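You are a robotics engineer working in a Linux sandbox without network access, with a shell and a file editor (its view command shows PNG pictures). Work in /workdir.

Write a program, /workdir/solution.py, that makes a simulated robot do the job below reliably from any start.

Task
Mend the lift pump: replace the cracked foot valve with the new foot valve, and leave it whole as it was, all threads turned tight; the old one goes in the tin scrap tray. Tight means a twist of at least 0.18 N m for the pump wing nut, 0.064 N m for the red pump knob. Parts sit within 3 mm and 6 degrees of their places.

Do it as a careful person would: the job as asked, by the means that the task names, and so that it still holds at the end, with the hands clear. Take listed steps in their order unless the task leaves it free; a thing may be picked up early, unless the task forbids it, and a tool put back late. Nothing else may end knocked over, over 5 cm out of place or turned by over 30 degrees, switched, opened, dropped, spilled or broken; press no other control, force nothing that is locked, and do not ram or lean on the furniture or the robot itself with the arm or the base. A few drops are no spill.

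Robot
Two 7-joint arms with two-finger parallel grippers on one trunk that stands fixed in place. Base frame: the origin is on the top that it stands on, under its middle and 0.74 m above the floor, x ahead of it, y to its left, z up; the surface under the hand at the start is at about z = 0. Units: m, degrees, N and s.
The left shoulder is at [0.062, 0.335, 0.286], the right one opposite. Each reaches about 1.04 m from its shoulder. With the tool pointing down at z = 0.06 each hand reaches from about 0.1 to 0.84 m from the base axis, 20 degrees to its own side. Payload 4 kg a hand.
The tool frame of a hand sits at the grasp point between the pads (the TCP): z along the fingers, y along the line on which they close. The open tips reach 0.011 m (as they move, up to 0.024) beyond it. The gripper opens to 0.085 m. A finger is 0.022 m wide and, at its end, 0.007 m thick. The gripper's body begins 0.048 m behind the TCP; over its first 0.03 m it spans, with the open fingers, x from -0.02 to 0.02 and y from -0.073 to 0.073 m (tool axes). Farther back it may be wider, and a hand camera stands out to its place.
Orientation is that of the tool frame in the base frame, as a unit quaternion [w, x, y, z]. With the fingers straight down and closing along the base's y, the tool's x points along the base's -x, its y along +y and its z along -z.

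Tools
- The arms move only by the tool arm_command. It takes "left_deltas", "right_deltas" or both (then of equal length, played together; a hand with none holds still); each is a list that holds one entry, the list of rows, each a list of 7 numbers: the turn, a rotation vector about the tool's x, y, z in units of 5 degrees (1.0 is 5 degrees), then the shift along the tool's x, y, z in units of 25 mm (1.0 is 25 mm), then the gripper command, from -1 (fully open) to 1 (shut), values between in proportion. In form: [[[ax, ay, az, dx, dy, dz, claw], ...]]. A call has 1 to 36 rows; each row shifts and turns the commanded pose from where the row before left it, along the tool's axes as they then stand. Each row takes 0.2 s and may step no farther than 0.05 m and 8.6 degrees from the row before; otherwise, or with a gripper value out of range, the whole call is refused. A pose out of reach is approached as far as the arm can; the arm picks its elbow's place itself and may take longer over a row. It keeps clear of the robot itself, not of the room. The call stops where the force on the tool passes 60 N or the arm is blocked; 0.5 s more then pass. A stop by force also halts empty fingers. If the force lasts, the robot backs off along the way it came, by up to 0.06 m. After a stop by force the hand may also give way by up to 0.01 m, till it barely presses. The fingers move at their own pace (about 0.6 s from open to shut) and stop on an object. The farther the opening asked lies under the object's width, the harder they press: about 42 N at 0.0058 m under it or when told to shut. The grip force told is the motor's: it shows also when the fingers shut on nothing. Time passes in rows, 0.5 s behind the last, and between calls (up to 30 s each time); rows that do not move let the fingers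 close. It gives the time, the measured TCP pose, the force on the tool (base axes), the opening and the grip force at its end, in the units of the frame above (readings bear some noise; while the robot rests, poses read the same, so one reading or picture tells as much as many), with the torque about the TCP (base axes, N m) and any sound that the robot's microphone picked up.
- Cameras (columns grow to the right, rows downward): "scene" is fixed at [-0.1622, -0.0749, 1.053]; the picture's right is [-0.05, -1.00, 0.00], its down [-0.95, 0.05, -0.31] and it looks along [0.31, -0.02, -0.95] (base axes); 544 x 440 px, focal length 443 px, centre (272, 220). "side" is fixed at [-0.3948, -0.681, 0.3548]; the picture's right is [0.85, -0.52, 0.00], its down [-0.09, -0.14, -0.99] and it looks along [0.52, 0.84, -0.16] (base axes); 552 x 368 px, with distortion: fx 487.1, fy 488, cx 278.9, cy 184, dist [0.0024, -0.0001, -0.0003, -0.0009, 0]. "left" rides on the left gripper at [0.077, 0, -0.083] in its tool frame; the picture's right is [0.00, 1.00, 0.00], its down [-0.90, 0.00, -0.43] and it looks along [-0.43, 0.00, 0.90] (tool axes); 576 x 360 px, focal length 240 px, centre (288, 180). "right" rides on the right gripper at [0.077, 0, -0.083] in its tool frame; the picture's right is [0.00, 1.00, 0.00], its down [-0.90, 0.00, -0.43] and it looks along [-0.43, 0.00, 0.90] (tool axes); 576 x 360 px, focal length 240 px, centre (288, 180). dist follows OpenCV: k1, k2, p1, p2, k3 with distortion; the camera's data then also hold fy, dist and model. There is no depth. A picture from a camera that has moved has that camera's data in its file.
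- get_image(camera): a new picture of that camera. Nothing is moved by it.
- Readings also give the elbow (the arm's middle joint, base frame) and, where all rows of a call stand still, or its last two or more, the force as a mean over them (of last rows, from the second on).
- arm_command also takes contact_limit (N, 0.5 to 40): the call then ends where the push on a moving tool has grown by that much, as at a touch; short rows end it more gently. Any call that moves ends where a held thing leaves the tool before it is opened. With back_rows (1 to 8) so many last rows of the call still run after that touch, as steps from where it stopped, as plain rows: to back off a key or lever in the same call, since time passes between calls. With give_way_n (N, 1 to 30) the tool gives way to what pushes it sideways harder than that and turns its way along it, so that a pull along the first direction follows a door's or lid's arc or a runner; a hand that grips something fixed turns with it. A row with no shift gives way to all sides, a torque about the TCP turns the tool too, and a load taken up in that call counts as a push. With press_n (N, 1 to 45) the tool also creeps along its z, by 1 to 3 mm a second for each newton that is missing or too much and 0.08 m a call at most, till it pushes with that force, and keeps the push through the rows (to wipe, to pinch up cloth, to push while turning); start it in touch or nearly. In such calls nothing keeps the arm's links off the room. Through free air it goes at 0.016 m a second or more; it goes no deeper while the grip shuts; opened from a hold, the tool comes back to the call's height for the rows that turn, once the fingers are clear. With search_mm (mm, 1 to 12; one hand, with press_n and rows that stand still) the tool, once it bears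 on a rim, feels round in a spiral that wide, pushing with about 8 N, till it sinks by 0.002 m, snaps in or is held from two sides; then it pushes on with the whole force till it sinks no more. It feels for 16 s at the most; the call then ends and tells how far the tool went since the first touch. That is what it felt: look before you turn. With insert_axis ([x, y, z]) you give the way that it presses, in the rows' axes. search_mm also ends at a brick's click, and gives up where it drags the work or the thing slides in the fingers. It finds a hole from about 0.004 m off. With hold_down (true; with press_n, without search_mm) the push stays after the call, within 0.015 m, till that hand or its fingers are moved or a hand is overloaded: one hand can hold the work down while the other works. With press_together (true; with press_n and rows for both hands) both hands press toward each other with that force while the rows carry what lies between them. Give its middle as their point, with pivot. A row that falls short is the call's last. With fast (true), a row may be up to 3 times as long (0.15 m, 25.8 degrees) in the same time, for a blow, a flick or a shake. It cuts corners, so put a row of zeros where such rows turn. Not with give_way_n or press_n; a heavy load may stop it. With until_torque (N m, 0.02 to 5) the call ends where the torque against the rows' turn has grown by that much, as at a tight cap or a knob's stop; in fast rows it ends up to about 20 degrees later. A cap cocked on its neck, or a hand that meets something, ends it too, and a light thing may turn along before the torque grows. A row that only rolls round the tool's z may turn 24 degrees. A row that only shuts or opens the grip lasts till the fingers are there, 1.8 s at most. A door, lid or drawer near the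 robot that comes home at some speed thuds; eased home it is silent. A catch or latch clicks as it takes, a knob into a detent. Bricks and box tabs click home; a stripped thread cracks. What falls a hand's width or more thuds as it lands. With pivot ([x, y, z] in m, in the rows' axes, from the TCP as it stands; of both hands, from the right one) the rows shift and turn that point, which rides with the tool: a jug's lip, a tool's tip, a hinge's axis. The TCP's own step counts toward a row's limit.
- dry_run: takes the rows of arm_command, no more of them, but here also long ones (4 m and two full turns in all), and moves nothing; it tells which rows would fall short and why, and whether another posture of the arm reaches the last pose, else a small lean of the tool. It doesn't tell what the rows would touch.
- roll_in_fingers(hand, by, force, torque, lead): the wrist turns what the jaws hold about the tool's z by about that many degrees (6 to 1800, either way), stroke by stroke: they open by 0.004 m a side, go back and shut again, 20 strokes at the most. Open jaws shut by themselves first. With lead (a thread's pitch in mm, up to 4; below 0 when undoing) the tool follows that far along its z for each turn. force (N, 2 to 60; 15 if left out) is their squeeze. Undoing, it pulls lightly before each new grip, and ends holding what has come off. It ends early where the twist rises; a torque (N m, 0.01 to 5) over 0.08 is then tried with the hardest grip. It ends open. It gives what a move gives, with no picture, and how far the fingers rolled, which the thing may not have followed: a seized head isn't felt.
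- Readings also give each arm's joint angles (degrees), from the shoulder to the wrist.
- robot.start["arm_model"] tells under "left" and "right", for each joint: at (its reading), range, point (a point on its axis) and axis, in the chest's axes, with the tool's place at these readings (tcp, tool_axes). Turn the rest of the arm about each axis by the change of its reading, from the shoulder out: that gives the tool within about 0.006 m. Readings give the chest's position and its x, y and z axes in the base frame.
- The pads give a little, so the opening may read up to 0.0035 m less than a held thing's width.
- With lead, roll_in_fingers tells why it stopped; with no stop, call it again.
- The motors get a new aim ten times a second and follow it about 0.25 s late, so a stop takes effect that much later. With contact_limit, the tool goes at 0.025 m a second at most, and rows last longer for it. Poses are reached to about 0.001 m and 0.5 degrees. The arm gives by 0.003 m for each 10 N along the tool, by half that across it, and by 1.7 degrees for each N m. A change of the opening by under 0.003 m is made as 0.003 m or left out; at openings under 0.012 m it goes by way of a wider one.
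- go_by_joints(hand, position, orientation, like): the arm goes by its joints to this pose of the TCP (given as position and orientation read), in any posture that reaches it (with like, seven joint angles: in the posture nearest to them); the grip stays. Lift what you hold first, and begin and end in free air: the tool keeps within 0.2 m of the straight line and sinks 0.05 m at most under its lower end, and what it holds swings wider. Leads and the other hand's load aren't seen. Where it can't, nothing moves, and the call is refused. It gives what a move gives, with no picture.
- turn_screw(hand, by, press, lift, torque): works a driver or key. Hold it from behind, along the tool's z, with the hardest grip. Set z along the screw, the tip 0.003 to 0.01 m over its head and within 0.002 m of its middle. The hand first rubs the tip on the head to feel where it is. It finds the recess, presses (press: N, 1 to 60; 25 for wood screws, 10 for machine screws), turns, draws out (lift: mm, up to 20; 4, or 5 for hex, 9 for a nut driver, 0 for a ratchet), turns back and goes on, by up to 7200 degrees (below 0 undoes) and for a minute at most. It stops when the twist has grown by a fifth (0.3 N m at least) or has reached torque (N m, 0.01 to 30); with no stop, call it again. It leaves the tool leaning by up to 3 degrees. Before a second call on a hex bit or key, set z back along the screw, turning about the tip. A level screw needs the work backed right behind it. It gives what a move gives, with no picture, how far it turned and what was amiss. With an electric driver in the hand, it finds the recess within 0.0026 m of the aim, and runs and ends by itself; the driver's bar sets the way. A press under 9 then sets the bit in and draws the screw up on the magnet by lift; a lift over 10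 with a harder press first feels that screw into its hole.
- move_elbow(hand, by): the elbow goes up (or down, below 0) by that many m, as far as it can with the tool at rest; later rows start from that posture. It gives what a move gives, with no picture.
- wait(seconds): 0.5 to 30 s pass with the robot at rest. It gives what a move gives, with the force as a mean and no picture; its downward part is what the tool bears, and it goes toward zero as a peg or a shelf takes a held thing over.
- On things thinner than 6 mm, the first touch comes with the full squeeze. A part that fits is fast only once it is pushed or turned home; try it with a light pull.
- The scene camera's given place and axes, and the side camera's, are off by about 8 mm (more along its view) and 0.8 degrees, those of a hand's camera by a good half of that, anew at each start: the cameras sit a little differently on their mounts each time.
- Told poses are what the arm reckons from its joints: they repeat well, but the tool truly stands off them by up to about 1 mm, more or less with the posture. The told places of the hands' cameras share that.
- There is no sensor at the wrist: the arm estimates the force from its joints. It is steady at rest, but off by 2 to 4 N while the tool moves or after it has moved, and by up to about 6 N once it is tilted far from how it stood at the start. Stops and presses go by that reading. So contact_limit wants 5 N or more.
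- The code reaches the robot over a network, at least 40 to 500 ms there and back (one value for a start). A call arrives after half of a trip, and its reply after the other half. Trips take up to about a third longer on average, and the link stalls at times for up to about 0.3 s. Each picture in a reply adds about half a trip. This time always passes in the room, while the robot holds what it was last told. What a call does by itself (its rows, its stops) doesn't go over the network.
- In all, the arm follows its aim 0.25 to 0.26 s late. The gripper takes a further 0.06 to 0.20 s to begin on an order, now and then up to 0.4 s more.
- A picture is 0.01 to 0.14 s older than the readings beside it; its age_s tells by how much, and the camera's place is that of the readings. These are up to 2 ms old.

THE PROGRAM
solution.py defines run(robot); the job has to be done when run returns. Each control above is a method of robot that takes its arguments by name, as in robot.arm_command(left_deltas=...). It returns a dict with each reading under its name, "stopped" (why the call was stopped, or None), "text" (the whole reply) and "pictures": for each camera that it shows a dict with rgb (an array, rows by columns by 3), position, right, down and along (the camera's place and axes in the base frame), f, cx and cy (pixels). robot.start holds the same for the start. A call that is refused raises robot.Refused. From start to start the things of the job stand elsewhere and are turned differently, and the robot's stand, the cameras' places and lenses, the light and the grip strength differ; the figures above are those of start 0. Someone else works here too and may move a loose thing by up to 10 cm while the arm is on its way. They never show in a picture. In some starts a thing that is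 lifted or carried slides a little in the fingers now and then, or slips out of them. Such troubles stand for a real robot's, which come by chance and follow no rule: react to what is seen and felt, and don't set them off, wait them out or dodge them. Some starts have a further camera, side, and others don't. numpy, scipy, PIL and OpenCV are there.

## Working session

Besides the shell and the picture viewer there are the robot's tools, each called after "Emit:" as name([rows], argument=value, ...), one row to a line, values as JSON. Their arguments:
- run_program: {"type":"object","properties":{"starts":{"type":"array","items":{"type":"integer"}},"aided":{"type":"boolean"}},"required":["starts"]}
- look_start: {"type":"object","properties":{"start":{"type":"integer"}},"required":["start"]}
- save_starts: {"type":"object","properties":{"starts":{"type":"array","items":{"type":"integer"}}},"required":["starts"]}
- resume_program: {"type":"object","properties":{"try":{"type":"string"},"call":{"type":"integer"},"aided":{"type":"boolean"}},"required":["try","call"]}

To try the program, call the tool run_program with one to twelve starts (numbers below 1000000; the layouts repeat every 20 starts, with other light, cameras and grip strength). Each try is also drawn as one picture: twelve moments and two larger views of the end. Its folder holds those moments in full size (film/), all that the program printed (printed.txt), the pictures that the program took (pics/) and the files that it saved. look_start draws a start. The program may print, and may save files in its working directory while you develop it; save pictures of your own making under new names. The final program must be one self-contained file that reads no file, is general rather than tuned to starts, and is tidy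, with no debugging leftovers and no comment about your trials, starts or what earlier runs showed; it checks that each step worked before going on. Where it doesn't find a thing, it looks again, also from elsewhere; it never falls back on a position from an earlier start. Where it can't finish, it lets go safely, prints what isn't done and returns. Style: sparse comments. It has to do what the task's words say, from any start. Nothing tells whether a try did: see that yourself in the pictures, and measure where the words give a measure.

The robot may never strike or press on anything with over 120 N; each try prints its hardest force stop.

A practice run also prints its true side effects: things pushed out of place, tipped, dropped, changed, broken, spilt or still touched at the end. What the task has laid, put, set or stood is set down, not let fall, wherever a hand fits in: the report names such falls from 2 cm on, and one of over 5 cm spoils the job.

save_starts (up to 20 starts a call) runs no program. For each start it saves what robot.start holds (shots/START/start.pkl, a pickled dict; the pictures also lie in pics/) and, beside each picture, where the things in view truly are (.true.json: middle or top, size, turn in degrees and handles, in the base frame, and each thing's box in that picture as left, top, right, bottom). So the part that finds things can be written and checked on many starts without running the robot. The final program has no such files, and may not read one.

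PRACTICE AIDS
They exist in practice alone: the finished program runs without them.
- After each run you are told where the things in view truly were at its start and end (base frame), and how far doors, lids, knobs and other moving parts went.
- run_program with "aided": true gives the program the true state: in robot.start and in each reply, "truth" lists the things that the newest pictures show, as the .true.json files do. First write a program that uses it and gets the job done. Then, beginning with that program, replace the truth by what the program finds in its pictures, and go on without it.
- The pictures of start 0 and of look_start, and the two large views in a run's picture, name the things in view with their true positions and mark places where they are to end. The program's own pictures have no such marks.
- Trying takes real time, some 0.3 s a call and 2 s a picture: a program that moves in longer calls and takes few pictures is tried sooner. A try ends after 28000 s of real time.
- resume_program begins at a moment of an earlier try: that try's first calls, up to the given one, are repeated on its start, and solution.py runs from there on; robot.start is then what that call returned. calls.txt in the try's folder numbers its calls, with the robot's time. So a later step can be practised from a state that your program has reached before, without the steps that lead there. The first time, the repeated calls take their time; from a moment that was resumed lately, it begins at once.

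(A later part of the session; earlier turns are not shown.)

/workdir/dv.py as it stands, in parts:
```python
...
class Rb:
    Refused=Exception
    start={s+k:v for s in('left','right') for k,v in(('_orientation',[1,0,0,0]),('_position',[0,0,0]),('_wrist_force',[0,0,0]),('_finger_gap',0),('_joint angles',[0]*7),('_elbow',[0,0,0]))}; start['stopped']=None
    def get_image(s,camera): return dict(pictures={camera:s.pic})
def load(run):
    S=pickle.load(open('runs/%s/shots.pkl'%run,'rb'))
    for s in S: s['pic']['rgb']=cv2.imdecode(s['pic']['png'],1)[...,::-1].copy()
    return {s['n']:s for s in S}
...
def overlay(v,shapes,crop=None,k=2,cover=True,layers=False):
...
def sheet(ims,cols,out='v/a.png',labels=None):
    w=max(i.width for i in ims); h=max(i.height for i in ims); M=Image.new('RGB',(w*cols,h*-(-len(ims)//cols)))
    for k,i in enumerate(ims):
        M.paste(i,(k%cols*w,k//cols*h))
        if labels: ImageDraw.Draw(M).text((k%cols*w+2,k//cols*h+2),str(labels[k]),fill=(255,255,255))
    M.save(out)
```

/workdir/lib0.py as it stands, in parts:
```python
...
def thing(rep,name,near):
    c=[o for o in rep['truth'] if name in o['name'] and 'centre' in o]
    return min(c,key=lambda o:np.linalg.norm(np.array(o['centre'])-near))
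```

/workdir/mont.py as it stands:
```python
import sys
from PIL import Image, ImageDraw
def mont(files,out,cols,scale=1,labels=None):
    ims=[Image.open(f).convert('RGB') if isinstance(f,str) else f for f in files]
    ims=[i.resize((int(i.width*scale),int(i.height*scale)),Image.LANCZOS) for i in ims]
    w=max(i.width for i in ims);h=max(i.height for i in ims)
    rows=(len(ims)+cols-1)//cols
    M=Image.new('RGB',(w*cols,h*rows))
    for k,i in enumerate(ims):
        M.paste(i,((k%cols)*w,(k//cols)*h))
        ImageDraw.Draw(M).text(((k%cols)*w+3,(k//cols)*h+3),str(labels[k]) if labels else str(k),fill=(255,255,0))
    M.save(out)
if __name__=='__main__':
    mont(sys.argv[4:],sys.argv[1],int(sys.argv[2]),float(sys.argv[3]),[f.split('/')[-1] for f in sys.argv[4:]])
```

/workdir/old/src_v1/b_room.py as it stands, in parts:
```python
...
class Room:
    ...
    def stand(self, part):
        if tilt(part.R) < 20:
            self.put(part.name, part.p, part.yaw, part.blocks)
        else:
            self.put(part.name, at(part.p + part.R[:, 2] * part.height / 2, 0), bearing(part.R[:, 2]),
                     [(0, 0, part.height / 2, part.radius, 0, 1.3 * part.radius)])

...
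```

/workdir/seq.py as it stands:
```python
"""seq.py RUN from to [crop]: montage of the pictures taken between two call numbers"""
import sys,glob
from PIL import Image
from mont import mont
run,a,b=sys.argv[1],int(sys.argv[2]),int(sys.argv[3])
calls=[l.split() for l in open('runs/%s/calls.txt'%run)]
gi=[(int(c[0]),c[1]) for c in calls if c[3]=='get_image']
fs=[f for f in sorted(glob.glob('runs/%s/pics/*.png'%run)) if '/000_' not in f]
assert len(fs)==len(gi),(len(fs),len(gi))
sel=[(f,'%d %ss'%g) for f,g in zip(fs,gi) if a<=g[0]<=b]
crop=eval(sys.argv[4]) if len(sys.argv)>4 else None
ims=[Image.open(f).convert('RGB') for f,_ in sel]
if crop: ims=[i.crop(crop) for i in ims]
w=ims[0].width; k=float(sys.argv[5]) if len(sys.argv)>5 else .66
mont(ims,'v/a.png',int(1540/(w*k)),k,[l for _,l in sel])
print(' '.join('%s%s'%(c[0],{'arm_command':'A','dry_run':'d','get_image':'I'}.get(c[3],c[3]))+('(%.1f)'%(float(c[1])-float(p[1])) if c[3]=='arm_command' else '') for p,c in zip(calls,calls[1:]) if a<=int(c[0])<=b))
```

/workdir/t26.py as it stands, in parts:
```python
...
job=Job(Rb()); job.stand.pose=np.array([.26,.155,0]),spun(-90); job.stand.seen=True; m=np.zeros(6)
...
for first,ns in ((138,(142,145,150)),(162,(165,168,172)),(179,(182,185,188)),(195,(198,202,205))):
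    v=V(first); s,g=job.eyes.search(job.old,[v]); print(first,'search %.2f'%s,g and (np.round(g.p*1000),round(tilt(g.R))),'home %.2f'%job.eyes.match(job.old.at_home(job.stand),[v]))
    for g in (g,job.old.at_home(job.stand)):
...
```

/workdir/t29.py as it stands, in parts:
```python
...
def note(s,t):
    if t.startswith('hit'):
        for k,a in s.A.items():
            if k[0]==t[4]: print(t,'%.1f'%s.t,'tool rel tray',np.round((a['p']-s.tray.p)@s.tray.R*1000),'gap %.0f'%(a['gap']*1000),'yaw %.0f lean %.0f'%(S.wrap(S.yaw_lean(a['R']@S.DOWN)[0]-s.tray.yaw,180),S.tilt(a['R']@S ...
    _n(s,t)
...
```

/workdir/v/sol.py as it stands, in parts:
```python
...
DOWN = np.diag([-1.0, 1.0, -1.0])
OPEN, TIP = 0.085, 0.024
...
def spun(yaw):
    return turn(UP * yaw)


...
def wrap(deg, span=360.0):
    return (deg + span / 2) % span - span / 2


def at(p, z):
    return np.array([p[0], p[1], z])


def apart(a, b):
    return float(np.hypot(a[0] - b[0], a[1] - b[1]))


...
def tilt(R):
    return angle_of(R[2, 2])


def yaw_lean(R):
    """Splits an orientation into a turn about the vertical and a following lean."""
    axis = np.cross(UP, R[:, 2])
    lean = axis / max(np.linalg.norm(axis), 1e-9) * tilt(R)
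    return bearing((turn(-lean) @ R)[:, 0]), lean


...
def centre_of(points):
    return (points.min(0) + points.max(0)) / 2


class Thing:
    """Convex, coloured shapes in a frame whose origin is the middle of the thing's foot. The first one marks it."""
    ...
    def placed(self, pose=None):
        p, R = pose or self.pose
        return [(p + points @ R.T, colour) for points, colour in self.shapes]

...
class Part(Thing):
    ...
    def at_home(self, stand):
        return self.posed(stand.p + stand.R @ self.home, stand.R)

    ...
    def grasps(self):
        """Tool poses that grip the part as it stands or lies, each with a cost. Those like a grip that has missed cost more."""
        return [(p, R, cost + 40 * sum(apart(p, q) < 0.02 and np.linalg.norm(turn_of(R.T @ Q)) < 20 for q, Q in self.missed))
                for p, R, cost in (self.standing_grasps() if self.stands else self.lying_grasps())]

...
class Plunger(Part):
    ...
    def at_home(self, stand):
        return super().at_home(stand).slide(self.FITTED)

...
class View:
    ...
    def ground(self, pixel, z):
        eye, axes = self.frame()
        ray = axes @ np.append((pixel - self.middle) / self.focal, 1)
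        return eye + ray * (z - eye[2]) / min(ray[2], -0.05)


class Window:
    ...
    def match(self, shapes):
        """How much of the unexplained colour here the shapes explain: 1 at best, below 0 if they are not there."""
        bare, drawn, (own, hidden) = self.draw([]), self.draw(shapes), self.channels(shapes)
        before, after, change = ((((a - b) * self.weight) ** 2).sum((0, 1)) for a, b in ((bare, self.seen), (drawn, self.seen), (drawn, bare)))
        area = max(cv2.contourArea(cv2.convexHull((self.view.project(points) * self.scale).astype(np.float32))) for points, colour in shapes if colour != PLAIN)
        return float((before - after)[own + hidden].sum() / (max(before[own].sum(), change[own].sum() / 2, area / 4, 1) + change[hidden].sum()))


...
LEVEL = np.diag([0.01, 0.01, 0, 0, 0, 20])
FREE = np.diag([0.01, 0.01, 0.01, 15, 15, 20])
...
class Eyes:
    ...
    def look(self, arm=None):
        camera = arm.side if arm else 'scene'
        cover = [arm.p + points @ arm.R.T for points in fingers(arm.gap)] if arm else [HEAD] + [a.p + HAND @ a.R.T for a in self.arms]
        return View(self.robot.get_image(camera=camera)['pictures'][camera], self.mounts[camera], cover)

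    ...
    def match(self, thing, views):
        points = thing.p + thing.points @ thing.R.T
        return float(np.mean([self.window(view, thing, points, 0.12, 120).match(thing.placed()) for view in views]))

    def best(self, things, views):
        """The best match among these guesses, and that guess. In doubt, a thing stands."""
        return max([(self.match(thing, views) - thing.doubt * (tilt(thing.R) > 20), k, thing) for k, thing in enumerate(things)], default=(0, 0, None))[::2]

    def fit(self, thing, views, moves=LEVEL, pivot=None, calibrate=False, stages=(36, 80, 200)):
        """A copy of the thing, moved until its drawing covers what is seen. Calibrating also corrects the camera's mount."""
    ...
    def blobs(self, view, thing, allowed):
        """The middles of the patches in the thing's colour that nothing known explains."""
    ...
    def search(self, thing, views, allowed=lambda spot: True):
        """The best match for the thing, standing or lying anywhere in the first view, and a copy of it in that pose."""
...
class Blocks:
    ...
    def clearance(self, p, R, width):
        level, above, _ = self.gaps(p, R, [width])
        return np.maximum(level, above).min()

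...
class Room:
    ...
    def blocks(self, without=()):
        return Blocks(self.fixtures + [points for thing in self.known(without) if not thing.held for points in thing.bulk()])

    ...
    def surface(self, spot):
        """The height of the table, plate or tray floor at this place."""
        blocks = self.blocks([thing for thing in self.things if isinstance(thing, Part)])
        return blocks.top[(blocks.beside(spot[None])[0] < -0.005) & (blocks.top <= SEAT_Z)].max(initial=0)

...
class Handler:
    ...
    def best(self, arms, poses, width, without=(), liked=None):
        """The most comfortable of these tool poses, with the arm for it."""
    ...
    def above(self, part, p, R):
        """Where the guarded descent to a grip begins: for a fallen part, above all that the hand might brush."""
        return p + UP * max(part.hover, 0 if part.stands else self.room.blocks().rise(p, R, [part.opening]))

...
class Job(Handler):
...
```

View /workdir/runs/044_start243/film.png

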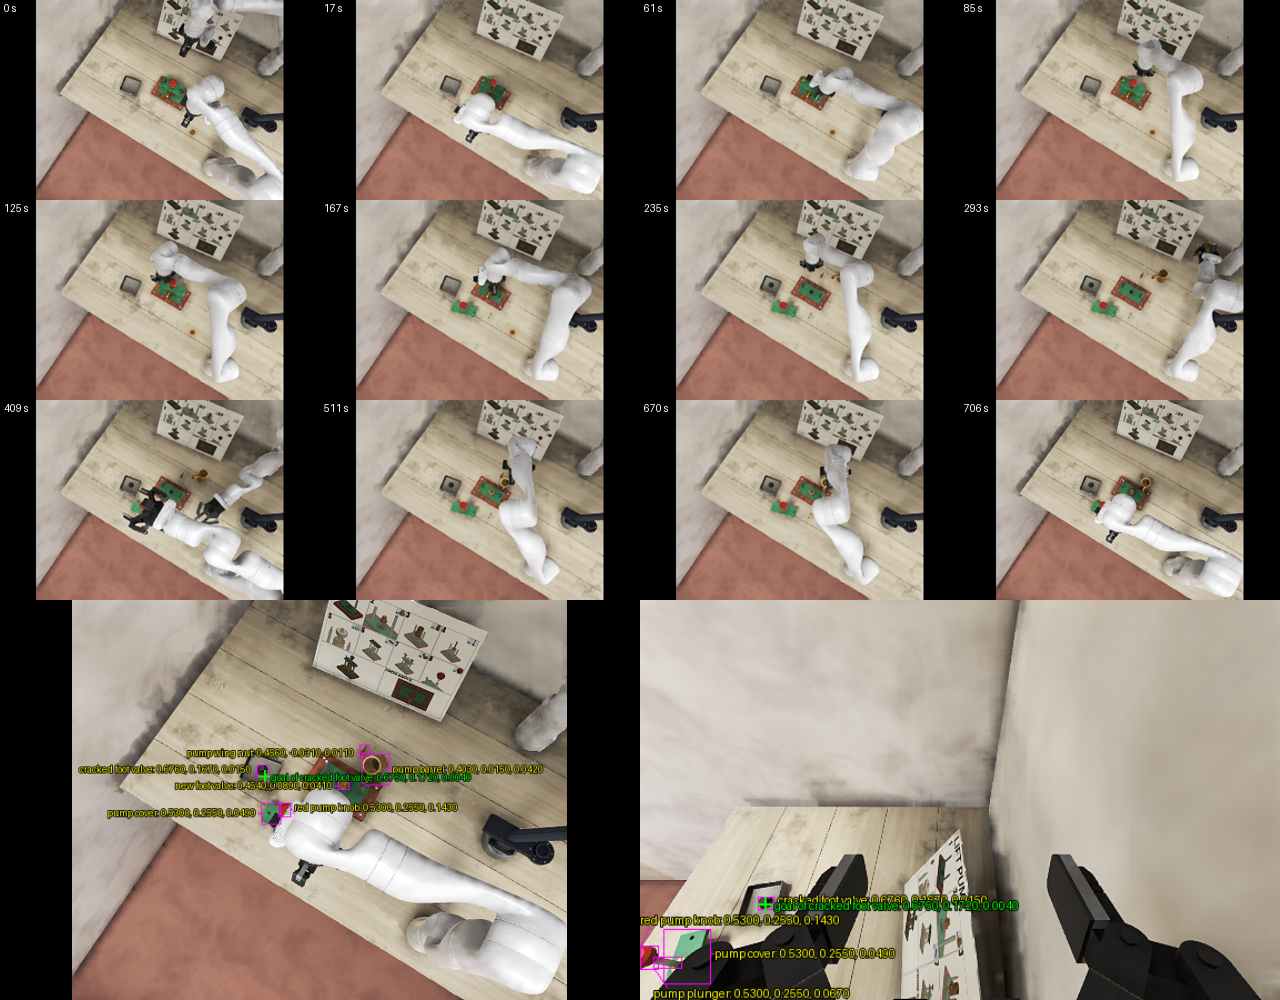

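View /workdir/runs/044_start246/film.png

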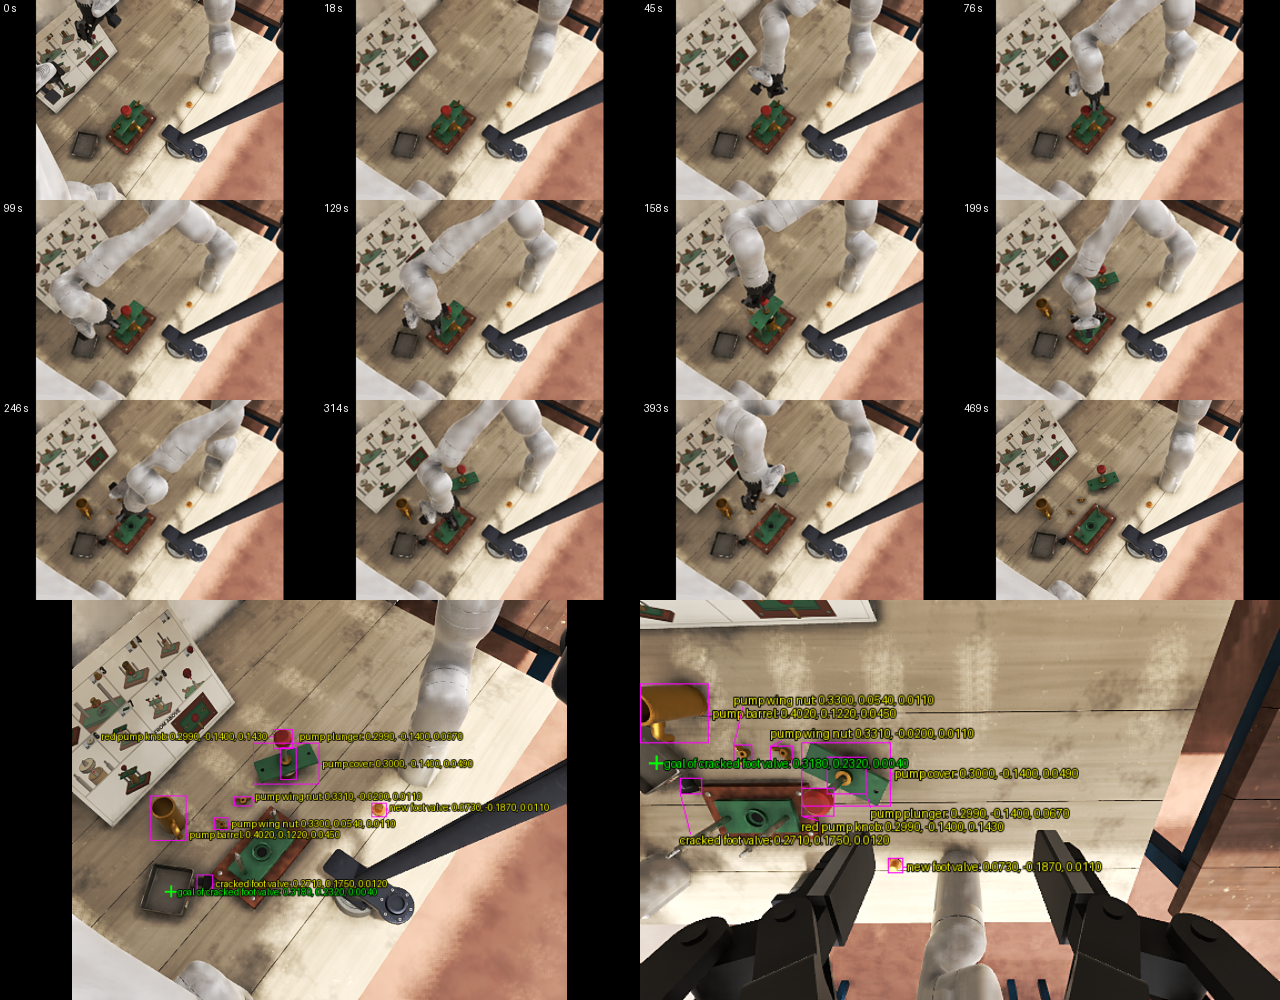

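```bash
cd /workdir && python3 seq.py 044_start243 280 362 && cp v/a.png v/b.png && python3 seq.py 044_start246 100 215
```

```text
280I 281d 282A(2.7) 283I 284A(1.0) 285A(2.7) 286A(1.7) 287A(1.0) 288A(1.1) 289d 290A(1.6) 291A(1.3) 292A(0.8) 293wait 294d 295A(3.4) 296I 297d 298A(2.2) 299I 300d 301A(3.9) 302I 303d 304A(3.8) 305I 306d 307A(1.6) 308I 309d 310A(3.7) 311I 312d 313A(3.7) 314I 315d 316A(2.1) 317I 318A(1.1) 319A(2.7) 320A(1.7) 321A(2.0) 322A(1.1) 323wait 324d 325A(2.1) 326I 327d 328A(2.1) 329I 330d 331A(3.8) 332I 333d 334A(3.9) 335I 336d 337A(7.3) 338I 339d 340A(3.5) 341I 342d 343A(3.3) 344I 345d 346A(3.2) 347I 348d 349A(3.3) 350I 351A(1.4) 352A(0.9) 353wait 354d 355A(3.7) 356I 357d 358A(3.3) 359I 360d 361A(3.3) 362I
100I 101d 102A(3.1) 103I 104A(1.1) 105A(2.8) 106A(1.3) 107A(0.9) 108A(1.7) 109d 110A(1.7) 111A(1.4) 112A(0.9) 113wait 114d 115A(3.4) 116I 117d 118A(2.3) 119I 120d 121A(3.9) 122I 123d 124A(4.3) 125I 126d 127A(3.1) 128A(1.3) 129A(1.2) 130wait 131d 132A(2.1) 133I 134A(1.1) 135A(1.2) 136A(1.1) 137A(1.5) 138wait 139d 140A(2.3) 141I 142d 143A(2.2) 144I 145d 146A(3.9) 147I 148d 149A(4.0) 150I 151d 152A(6.7) 153I 154d 155A(3.5) 156I 157d 158A(2.1) 159I 160d 161A(3.9) 162I 163d 164A(3.9) 165I 166d 167A(7.0) 168A(1.1) 169A(1.3) 170wait 171d 172A(2.1) 173I 174d 175A(3.5) 176I 177d 178A(2.1) 179I 180d 181A(3.9) 182I 183d 184A(3.9) 185I 186d 187A(7.2) 188A(1.3) 189A(1.1) 190wait 191d 192A(2.1) 193I 194d 195A(3.5) 196I 197d 198A(2.1) 199I 200d 201A(3.9) 202I 203d 204A(4.0) 205I 206d 207A(6.9) 208I 209A(1.1) 210A(1.2) 211A(1.8) 212A(1.3) 213wait 214d 215A(2.4)
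```

View /workdir/v/b.png

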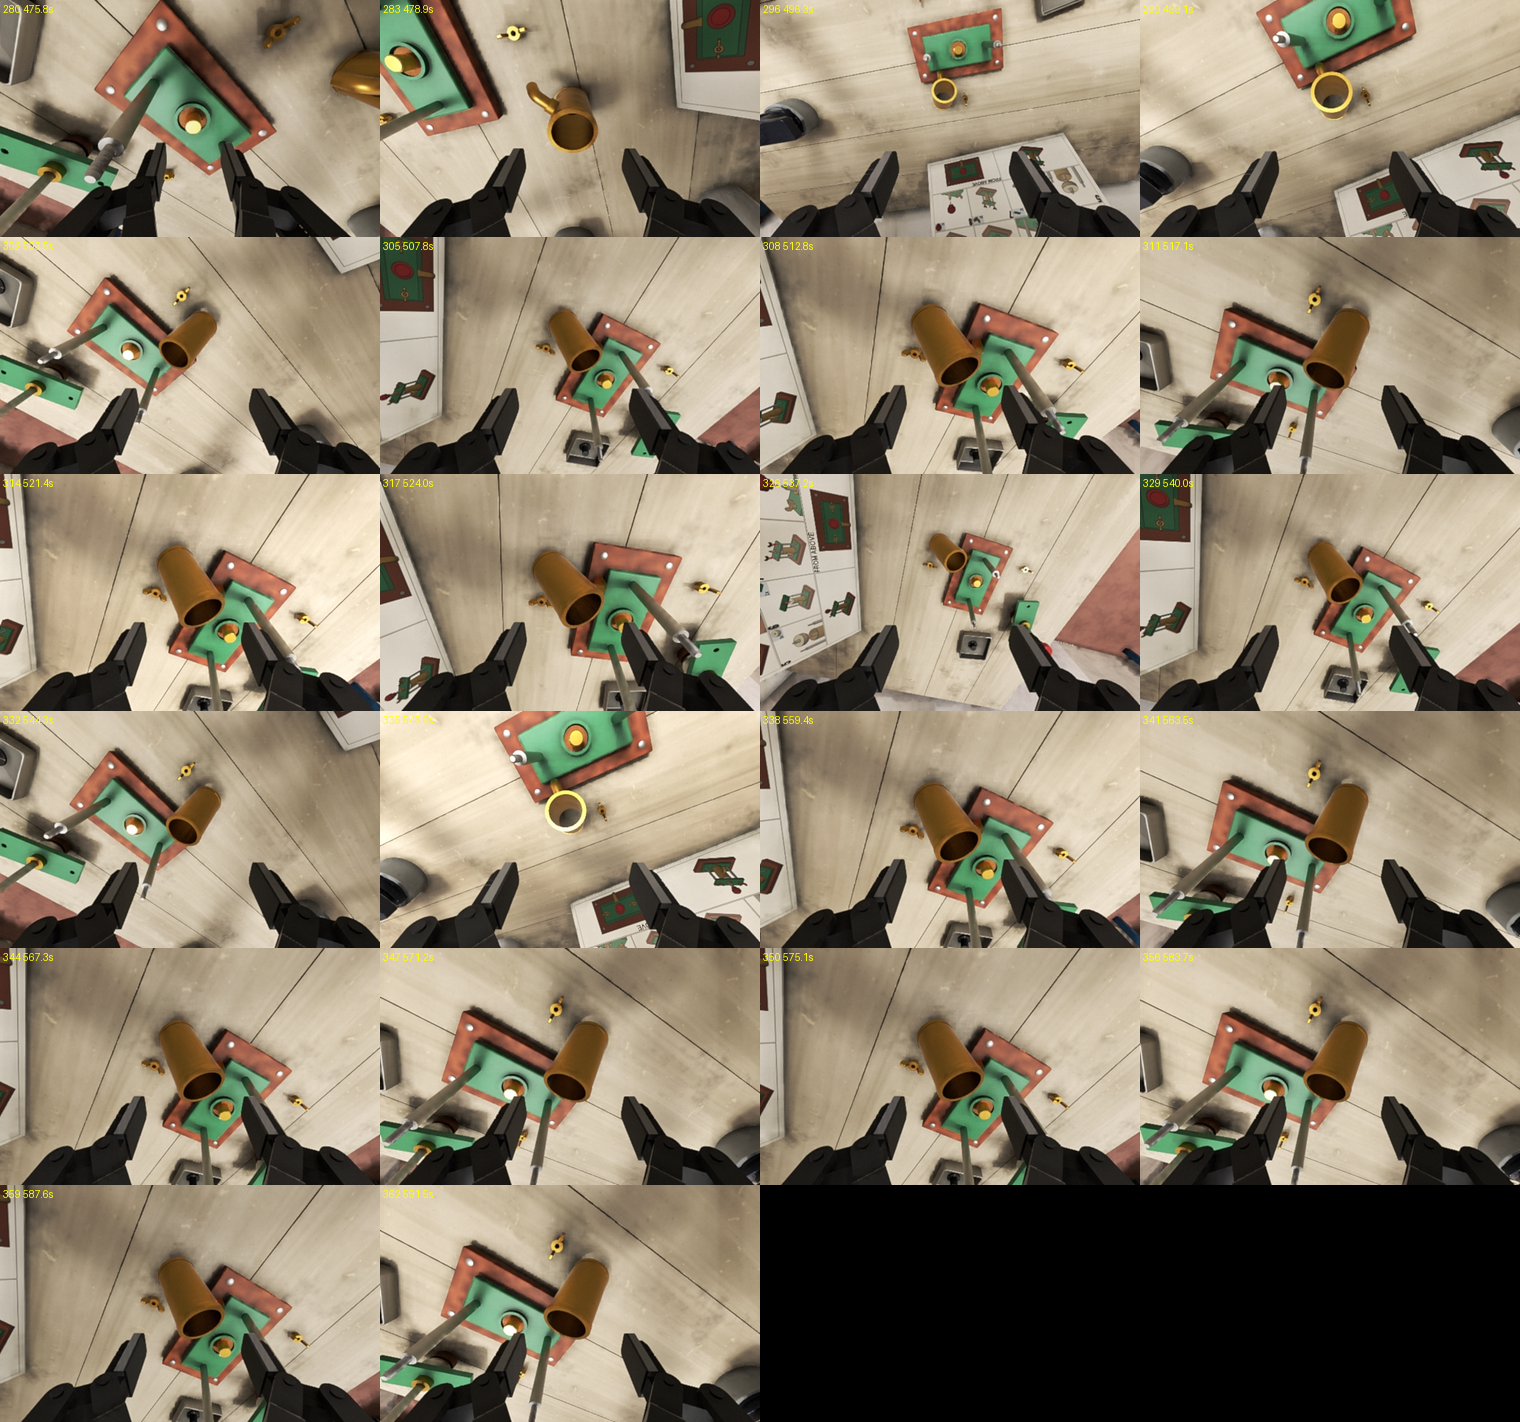

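View /workdir/v/a.png

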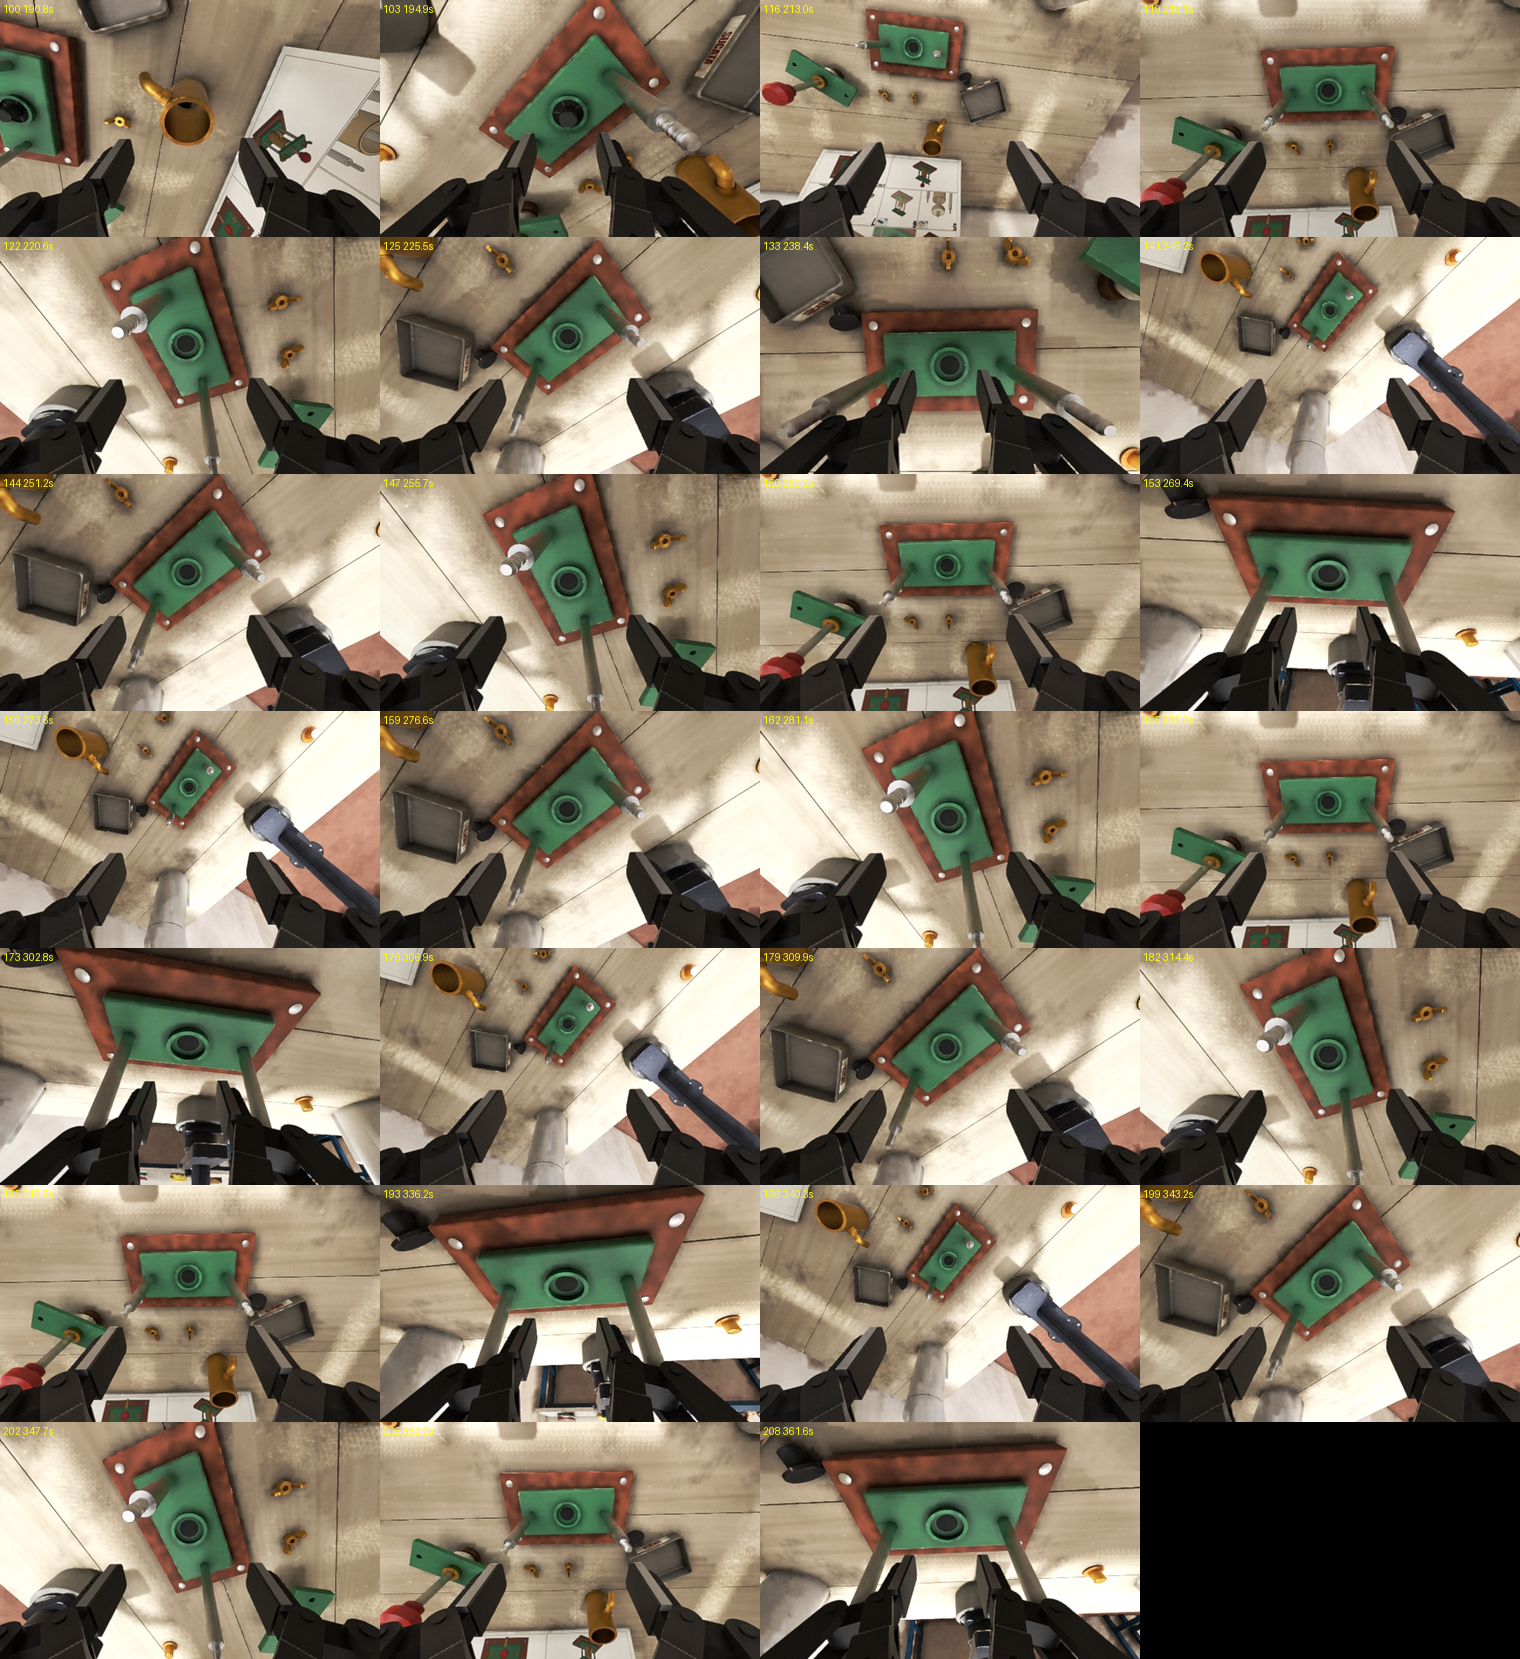

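```bash
cd /workdir && cat runs/044_start246/pics/$(ls runs/044_start246/pics | grep right.json | sed -n 3p) | head -c 900; echo; cat > fv.py <<'EOF'
"""views and a hand-made job state from a run of the final program"""
from dv import *
import glob, json
def pics(run):
    calls=[l.split() for l in open('runs/%s/calls.txt'%run)]
    gi=[int(c[0]) for c in calls if c[3]=='get_image']
    fs=[f for f in sorted(glob.glob('runs/%s/pics/*.png'%run)) if '/000_' not in f]
    out={}
    for n,f in zip(gi,fs):
        d=json.load(open(f[:-4]+'.json')); d=d.get('camera',d) if isinstance(d.get('camera'),dict) else d
        d['rgb']=np.array(Image.open(f).convert('RGB')); d['side']=f[:-4].split('_')[-1]; out[n]=d
    return out
def tool(pic):
    al=np.array([-.43,0,.903]); al/=np.linalg.norm(al); C=np.array([[0,1,0],np.cross(al,[0,1,0]),al]).T
    A=np.array([pic[k] for k in('right','down','along')],float).T; R=Rotation.from_matrix(A@C.T).as_matrix()
    return np.array(pic['position'])-R@[.077,0,-.083],R
class Run:
    def __init__(s,run,pump,yaw,circle):
        s.P=pics(run); s.rb=Rb(); s.job=job=Job(s.rb)
        fitted=[job.plunger,job.barrel,*job.nuts]
        th=Thing('pump',[sh for part in fitted for sh in part.at_home(job.stand).placed()]+job.stand.shapes); th.pose=at(pump,0),spun(yaw)
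        views=[s.view(n) for n in circle]; th=job.eyes.fit(th,views,3*LEVEL,calibrate=True); th=job.eyes.fit(th,views,calibrate=True,stages=(120,260))
        job.stand.pose,job.stand.seen=th.pose,True; job.worker=job.active; print('pump',th.p,th.yaw,job.eyes.match(th,views))
        if hasattr(job,'hole'): job.hole.pose,job.hole.seen=th.pose,True
    def put(s,thing,p,yaw,z=0):
        thing.pose,thing.seen=(at(p,z),spun(yaw)),True
    def view(s,n,gap=OPEN):
        pic=s.P[n]; arm=next((a for a in s.job.arms if a.side==pic['side']),None)
        if arm: (arm.p,arm.R),arm.gap=tool(pic),gap; arm.aim,arm.aim_R=arm.p,arm.R; s.job.active=arm
        s.rb.pic=pic; v=s.job.eyes.look(arm); v.rgb=pic['rgb']; return v
def say(t): return 'None' if t is None else '%s %s y%.0f t%.0f low%.1f'%(t.name,np.round(t.p*1e3,1),t.yaw,tilt(t.R),t.lowest*1e3)
def study(job,part,guess,views):
    middle,size=guess.p+guess.R@centre_of(guess.points),np.linalg.norm(np.ptp(guess.points,axis=0)); E=job.eyes
    near=[E.search(part,views[k:]+views[:k],lambda spot:apart(spot,middle)<0.04+size/2+middle[2])[1] for k in(0,1)]
    score,found=E.best([E.fit(g,views) for g in(guess,*near) if g],views); a,askew=E.best([E.fit(found,views,FREE)],views)
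    print('  study %.2f'%score,say(found),'| askew %.2f'%a,say(askew))
    return askew if a>score+0.06*found.stands and askew.lowest>job.room.surface(middle)-0.004 else found
def plan(job,part):
    around=[t for t in job.room.things if t is part or apart(t.p,part.p)<0.01 and isinstance(t,Part)]
    a,p,R=job.best(job.arms,part.grasps(),part.opening,around,None); yaw,lean=yaw_lean(R@DOWN)
    print('  plan',a.side,np.round(p*1e3,1),'yaw %.0f (pump%+.0f) lean %.0f free %.1f above %.0f'%(yaw,wrap(yaw-job.stand.yaw),tilt(R@DOWN),job.room.blocks(around).clearance(p,R,part.opening)*1e3,job.above(part,p,R)[2]*1e3)); return a,p,R
EOF
cat > t34.py <<'EOF'
from fv import *
P=pics('044_start246'); print([(n,p['side']) for n,p in P.items()][:8])
r=Run('044_start246',(0.21,0.055),-90,[n for n,p in P.items() if p['side']!='scene'][:3]); job=r.job
r.put(job.tray,(0.315,0.228),-63); r.put(job.leaflet,(0.62,-0.005),-89); r.put(job.plunger,(0.299,-0.14),-121); r.put(job.barrel,(0.420,0.115),-112)
r.put(job.nuts[0],(0.33,0.054),179); r.put(job.nuts[1],(0.331,-0.02),-137); r.put(job.new,(0.073,-0.187),0)
old=job.old; ims=[]
for n0,ns in((116,(119,122,125)),(141,(144,147,150))):
    old.seen=False; v=r.view(n0); sc,g=job.eyes.search(old,[v]); print(n0,sc,say(g),'home',job.eyes.best([old.at_home(job.stand)],[v])[0])
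    sc2,g2=job.eyes.search(old,[v],lambda s:apart(s,job.stand.p)>0.05); print('   elsewhere',sc2,say(g2))
    vs=[r.view(n) for n in ns]; f=study(job,old,g,vs); old.pose=f.pose; old.seen=True; plan(job,old)
    for w in (v,vs[1]): ims+=[overlay(w,f.placed(),around(w,f,40),4,layers=l) for l in(0,1)]
for n in (133,153,173,193,208):
    p,R=tool(r.P[n]); print(n,np.round(p*1e3),'yaw %.0f lean %.0f'%(wrap(yaw_lean(R@DOWN)[0]-job.stand.yaw),tilt(R@DOWN)), job.room.blocks([old]).clearance(p,R,.045))
sheet(ims,4)
EOF
python3 t34.py
```

```text
{"position": [0.238, 0.126, 0.3424], "right": [0.9345, -0.356, 0.0029], "down": [-0.3224, -0.8427, 0.4313], "along": [-0.1511, -0.404, -0.9022], "f": 240.5, "cx": 288.0, "cy": 180.0, "age_s": 0.021}
[(5, 'scene'), (11, 'right'), (14, 'right'), (17, 'right'), (20, 'right'), (30, 'right'), (39, 'right'), (44, 'right')]
pump [ 2.10347422e-01  5.44381892e-02 -2.77555756e-17] -89.81735046138601 0.9235972166061401
116 0.3833116710186005 cracked valve [ 308.5 -115.9   16.6] y-81 t112 low-0.0 home -0.3442191183567047
   elsewhere 0.3833116710186005 cracked valve [ 308.5 -115.9   16.6] y-81 t112 low-0.0
  study 0.04 cracked valve [ 296.2 -132.     0. ] y-28 t0 low0.0 | askew 0.02 cracked valve [ 290.7 -127.8    1.7] y-30 t22 low-4.0
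  plan right [ 296.2 -132.    32. ] yaw -133 (pump-43) lean 0 free 39.7 above 82
141 0.02506304234266281 cracked valve [312.7 191.   16.6] y33 t112 low-0.0 home -0.34139010310173035
   elsewhere 0.16801620721817018 cracked valve [310.5 187.2  22. ] y-45 t180 low0.0
  study 0.48 cracked valve [258.5 174.   16.6] y113 t112 low0.0 | askew 0.48 cracked valve [257.8 172.9  18.2] y115 t110 low1.9
  plan right [280.3 183.   29.9] yaw -149 (pump-59) lean 25 free -1.4 above 80
133 [203.  56. 106.] yaw -91 lean 18 -0.0031303776306270126
153 [217.  54. 105.] yaw -87 lean 18 -0.003615654579645272
173 [222.  56. 105.] yaw -81 lean 26 -0.001853167380304055
193 [221.  53.  99.] yaw -96 lean 26 -0.001561817906843621
208 [218.  56. 105.] yaw -92 lean 18 -0.0022081038417848253
```

View /workdir/v/a.png

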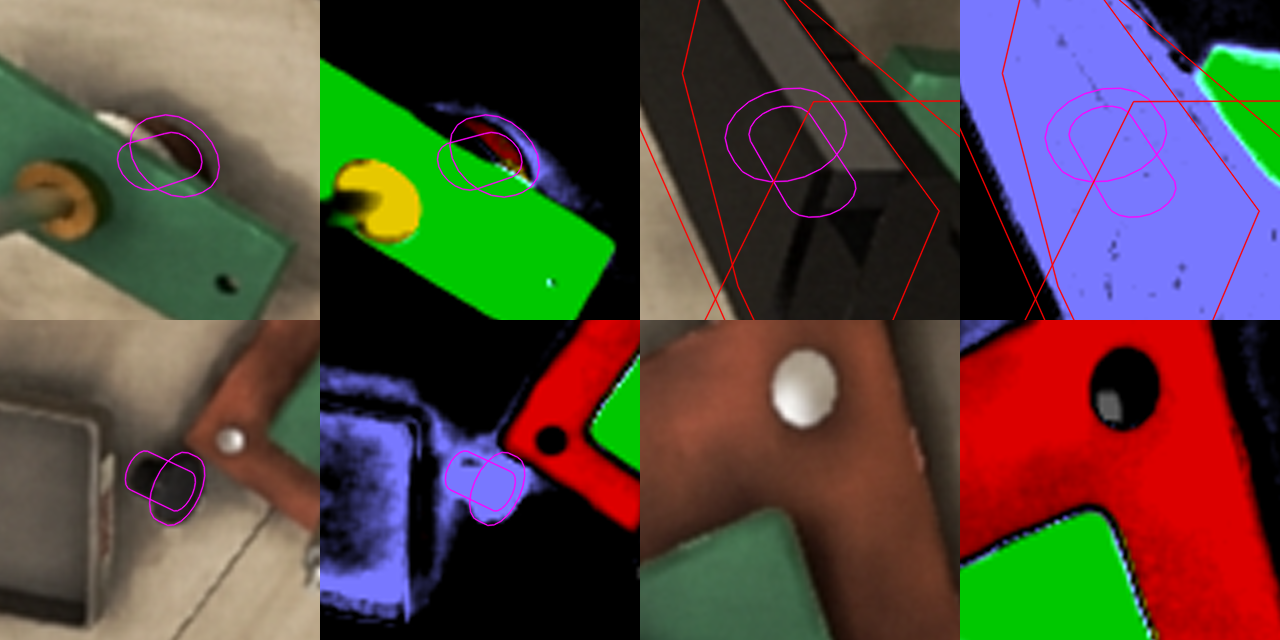

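```bash
cd /workdir && cat > t34.py <<'EOF'
from fv import *
P=pics('044_start246')
r=Run('044_start246',(0.21,0.055),-90,(11,14,17)); job=r.job
r.put(job.tray,(0.315,0.228),-63); r.put(job.leaflet,(0.62,-0.005),-89); r.put(job.plunger,(0.299,-0.14),-121); r.put(job.barrel,(0.420,0.115),-112)
r.put(job.nuts[0],(0.33,0.054),179); r.put(job.nuts[1],(0.331,-0.02),-137); r.put(job.new,(0.073,-0.187),0)
old=job.old; ims=[]; home=old.at_home(job.stand); print(job.eyes.mounts)
for n in (103,116,119,122,125,133,141,144):
    v=r.view(n,0.045 if n in(103,133) else OPEN); sc,g=job.eyes.search(old,[v],lambda s:apart(s,job.stand.p)<0.05)
    print(n,'home %.2f'%job.eyes.best([home],[v])[0],'near %.2f'%sc,say(g),[np.round(v.ground(p,.02)*1e3) for p in job.eyes.blobs(v,old,lambda s:True)])
    ims+=[overlay(v,(g or home).placed(),around(v,home,30),4,layers=l) for l in(0,1)]
sheet(ims,6)
EOF
python3 t34.py
```

```text
pump [ 2.10347422e-01  5.44381892e-02 -2.77555756e-17] -89.81735046138601 0.9235972166061401
{'scene': array([0., 0., 0., 0., 0., 0.]), 'left': array([0., 0., 0., 0., 0., 0.]), 'right': array([ 0.00345192,  0.00358748,  0.01046897, -0.5806951 , -0.12027158,
        0.29018226])}
103 home 0.80 near 0.81 cracked valve [210.5  54.1  30. ] y-74 t0 low30.0 [array([214.,  50.,  20.]), array([257., 206.,  20.]), array([294., 112.,  20.]), array([284., -94.,  20.]), array([312., 205.,  20.]), array([ 313., -118.,   20.])]
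116 home -0.34 near -0.08 cracked valve [212.4  47.5  46.6] y-172 t112 low30.0 [array([212.,  52.,  20.]), array([ 292., -106.,   20.]), array([725., 289.,  20.])]
119 home -0.33 near -0.00 cracked valve [217.2  54.5  46.6] y-92 t112 low30.0 [array([213.,  54.,  20.]), array([ 280., -112.,   20.]), array([261., 176.,  20.])]
122 home -0.06 near 0.31 cracked valve [201.6  52.6  46.6] y121 t112 low30.0 [array([ 164., -198.,   20.]), array([206.,  49.,  20.]), array([ 345., -106.,   20.]), array([51., 39., 20.]), array([203., -39.,  20.]), array([246.,  14.,  20.])]
125 home -0.25 near 0.13 cracked valve [203.2  56.6  46.6] y61 t112 low30.0 [array([206.,  56.,  20.]), array([284., 169.,  20.]), array([301., 181.,  20.]), array([159., 219.,  20.])]
133 home -0.16 near 0.08 cracked valve [201.1  54.9  46.6] y85 t112 low30.0 [array([209.,  54.,  20.]), array([343., 244.,  20.]), array([281., 251.,  20.]), array([268., 171.,  20.]), array([ 285., -108.,   20.]), array([336., 173.,  20.])]
141 home -0.34 near -0.09 cracked valve [205.4  61.6  46.6] y31 t112 low30.0 [array([208.,  57.,  20.]), array([330., 171.,  20.]), array([246.,   8.,  20.])]
144 home -0.24 near 0.14 cracked valve [203.3  57.6  46.6] y58 t112 low30.0 [array([206.,  56.,  20.]), array([283., 169.,  20.]), array([146., 243.,  20.]), array([163.,  -6.,  20.])]
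```

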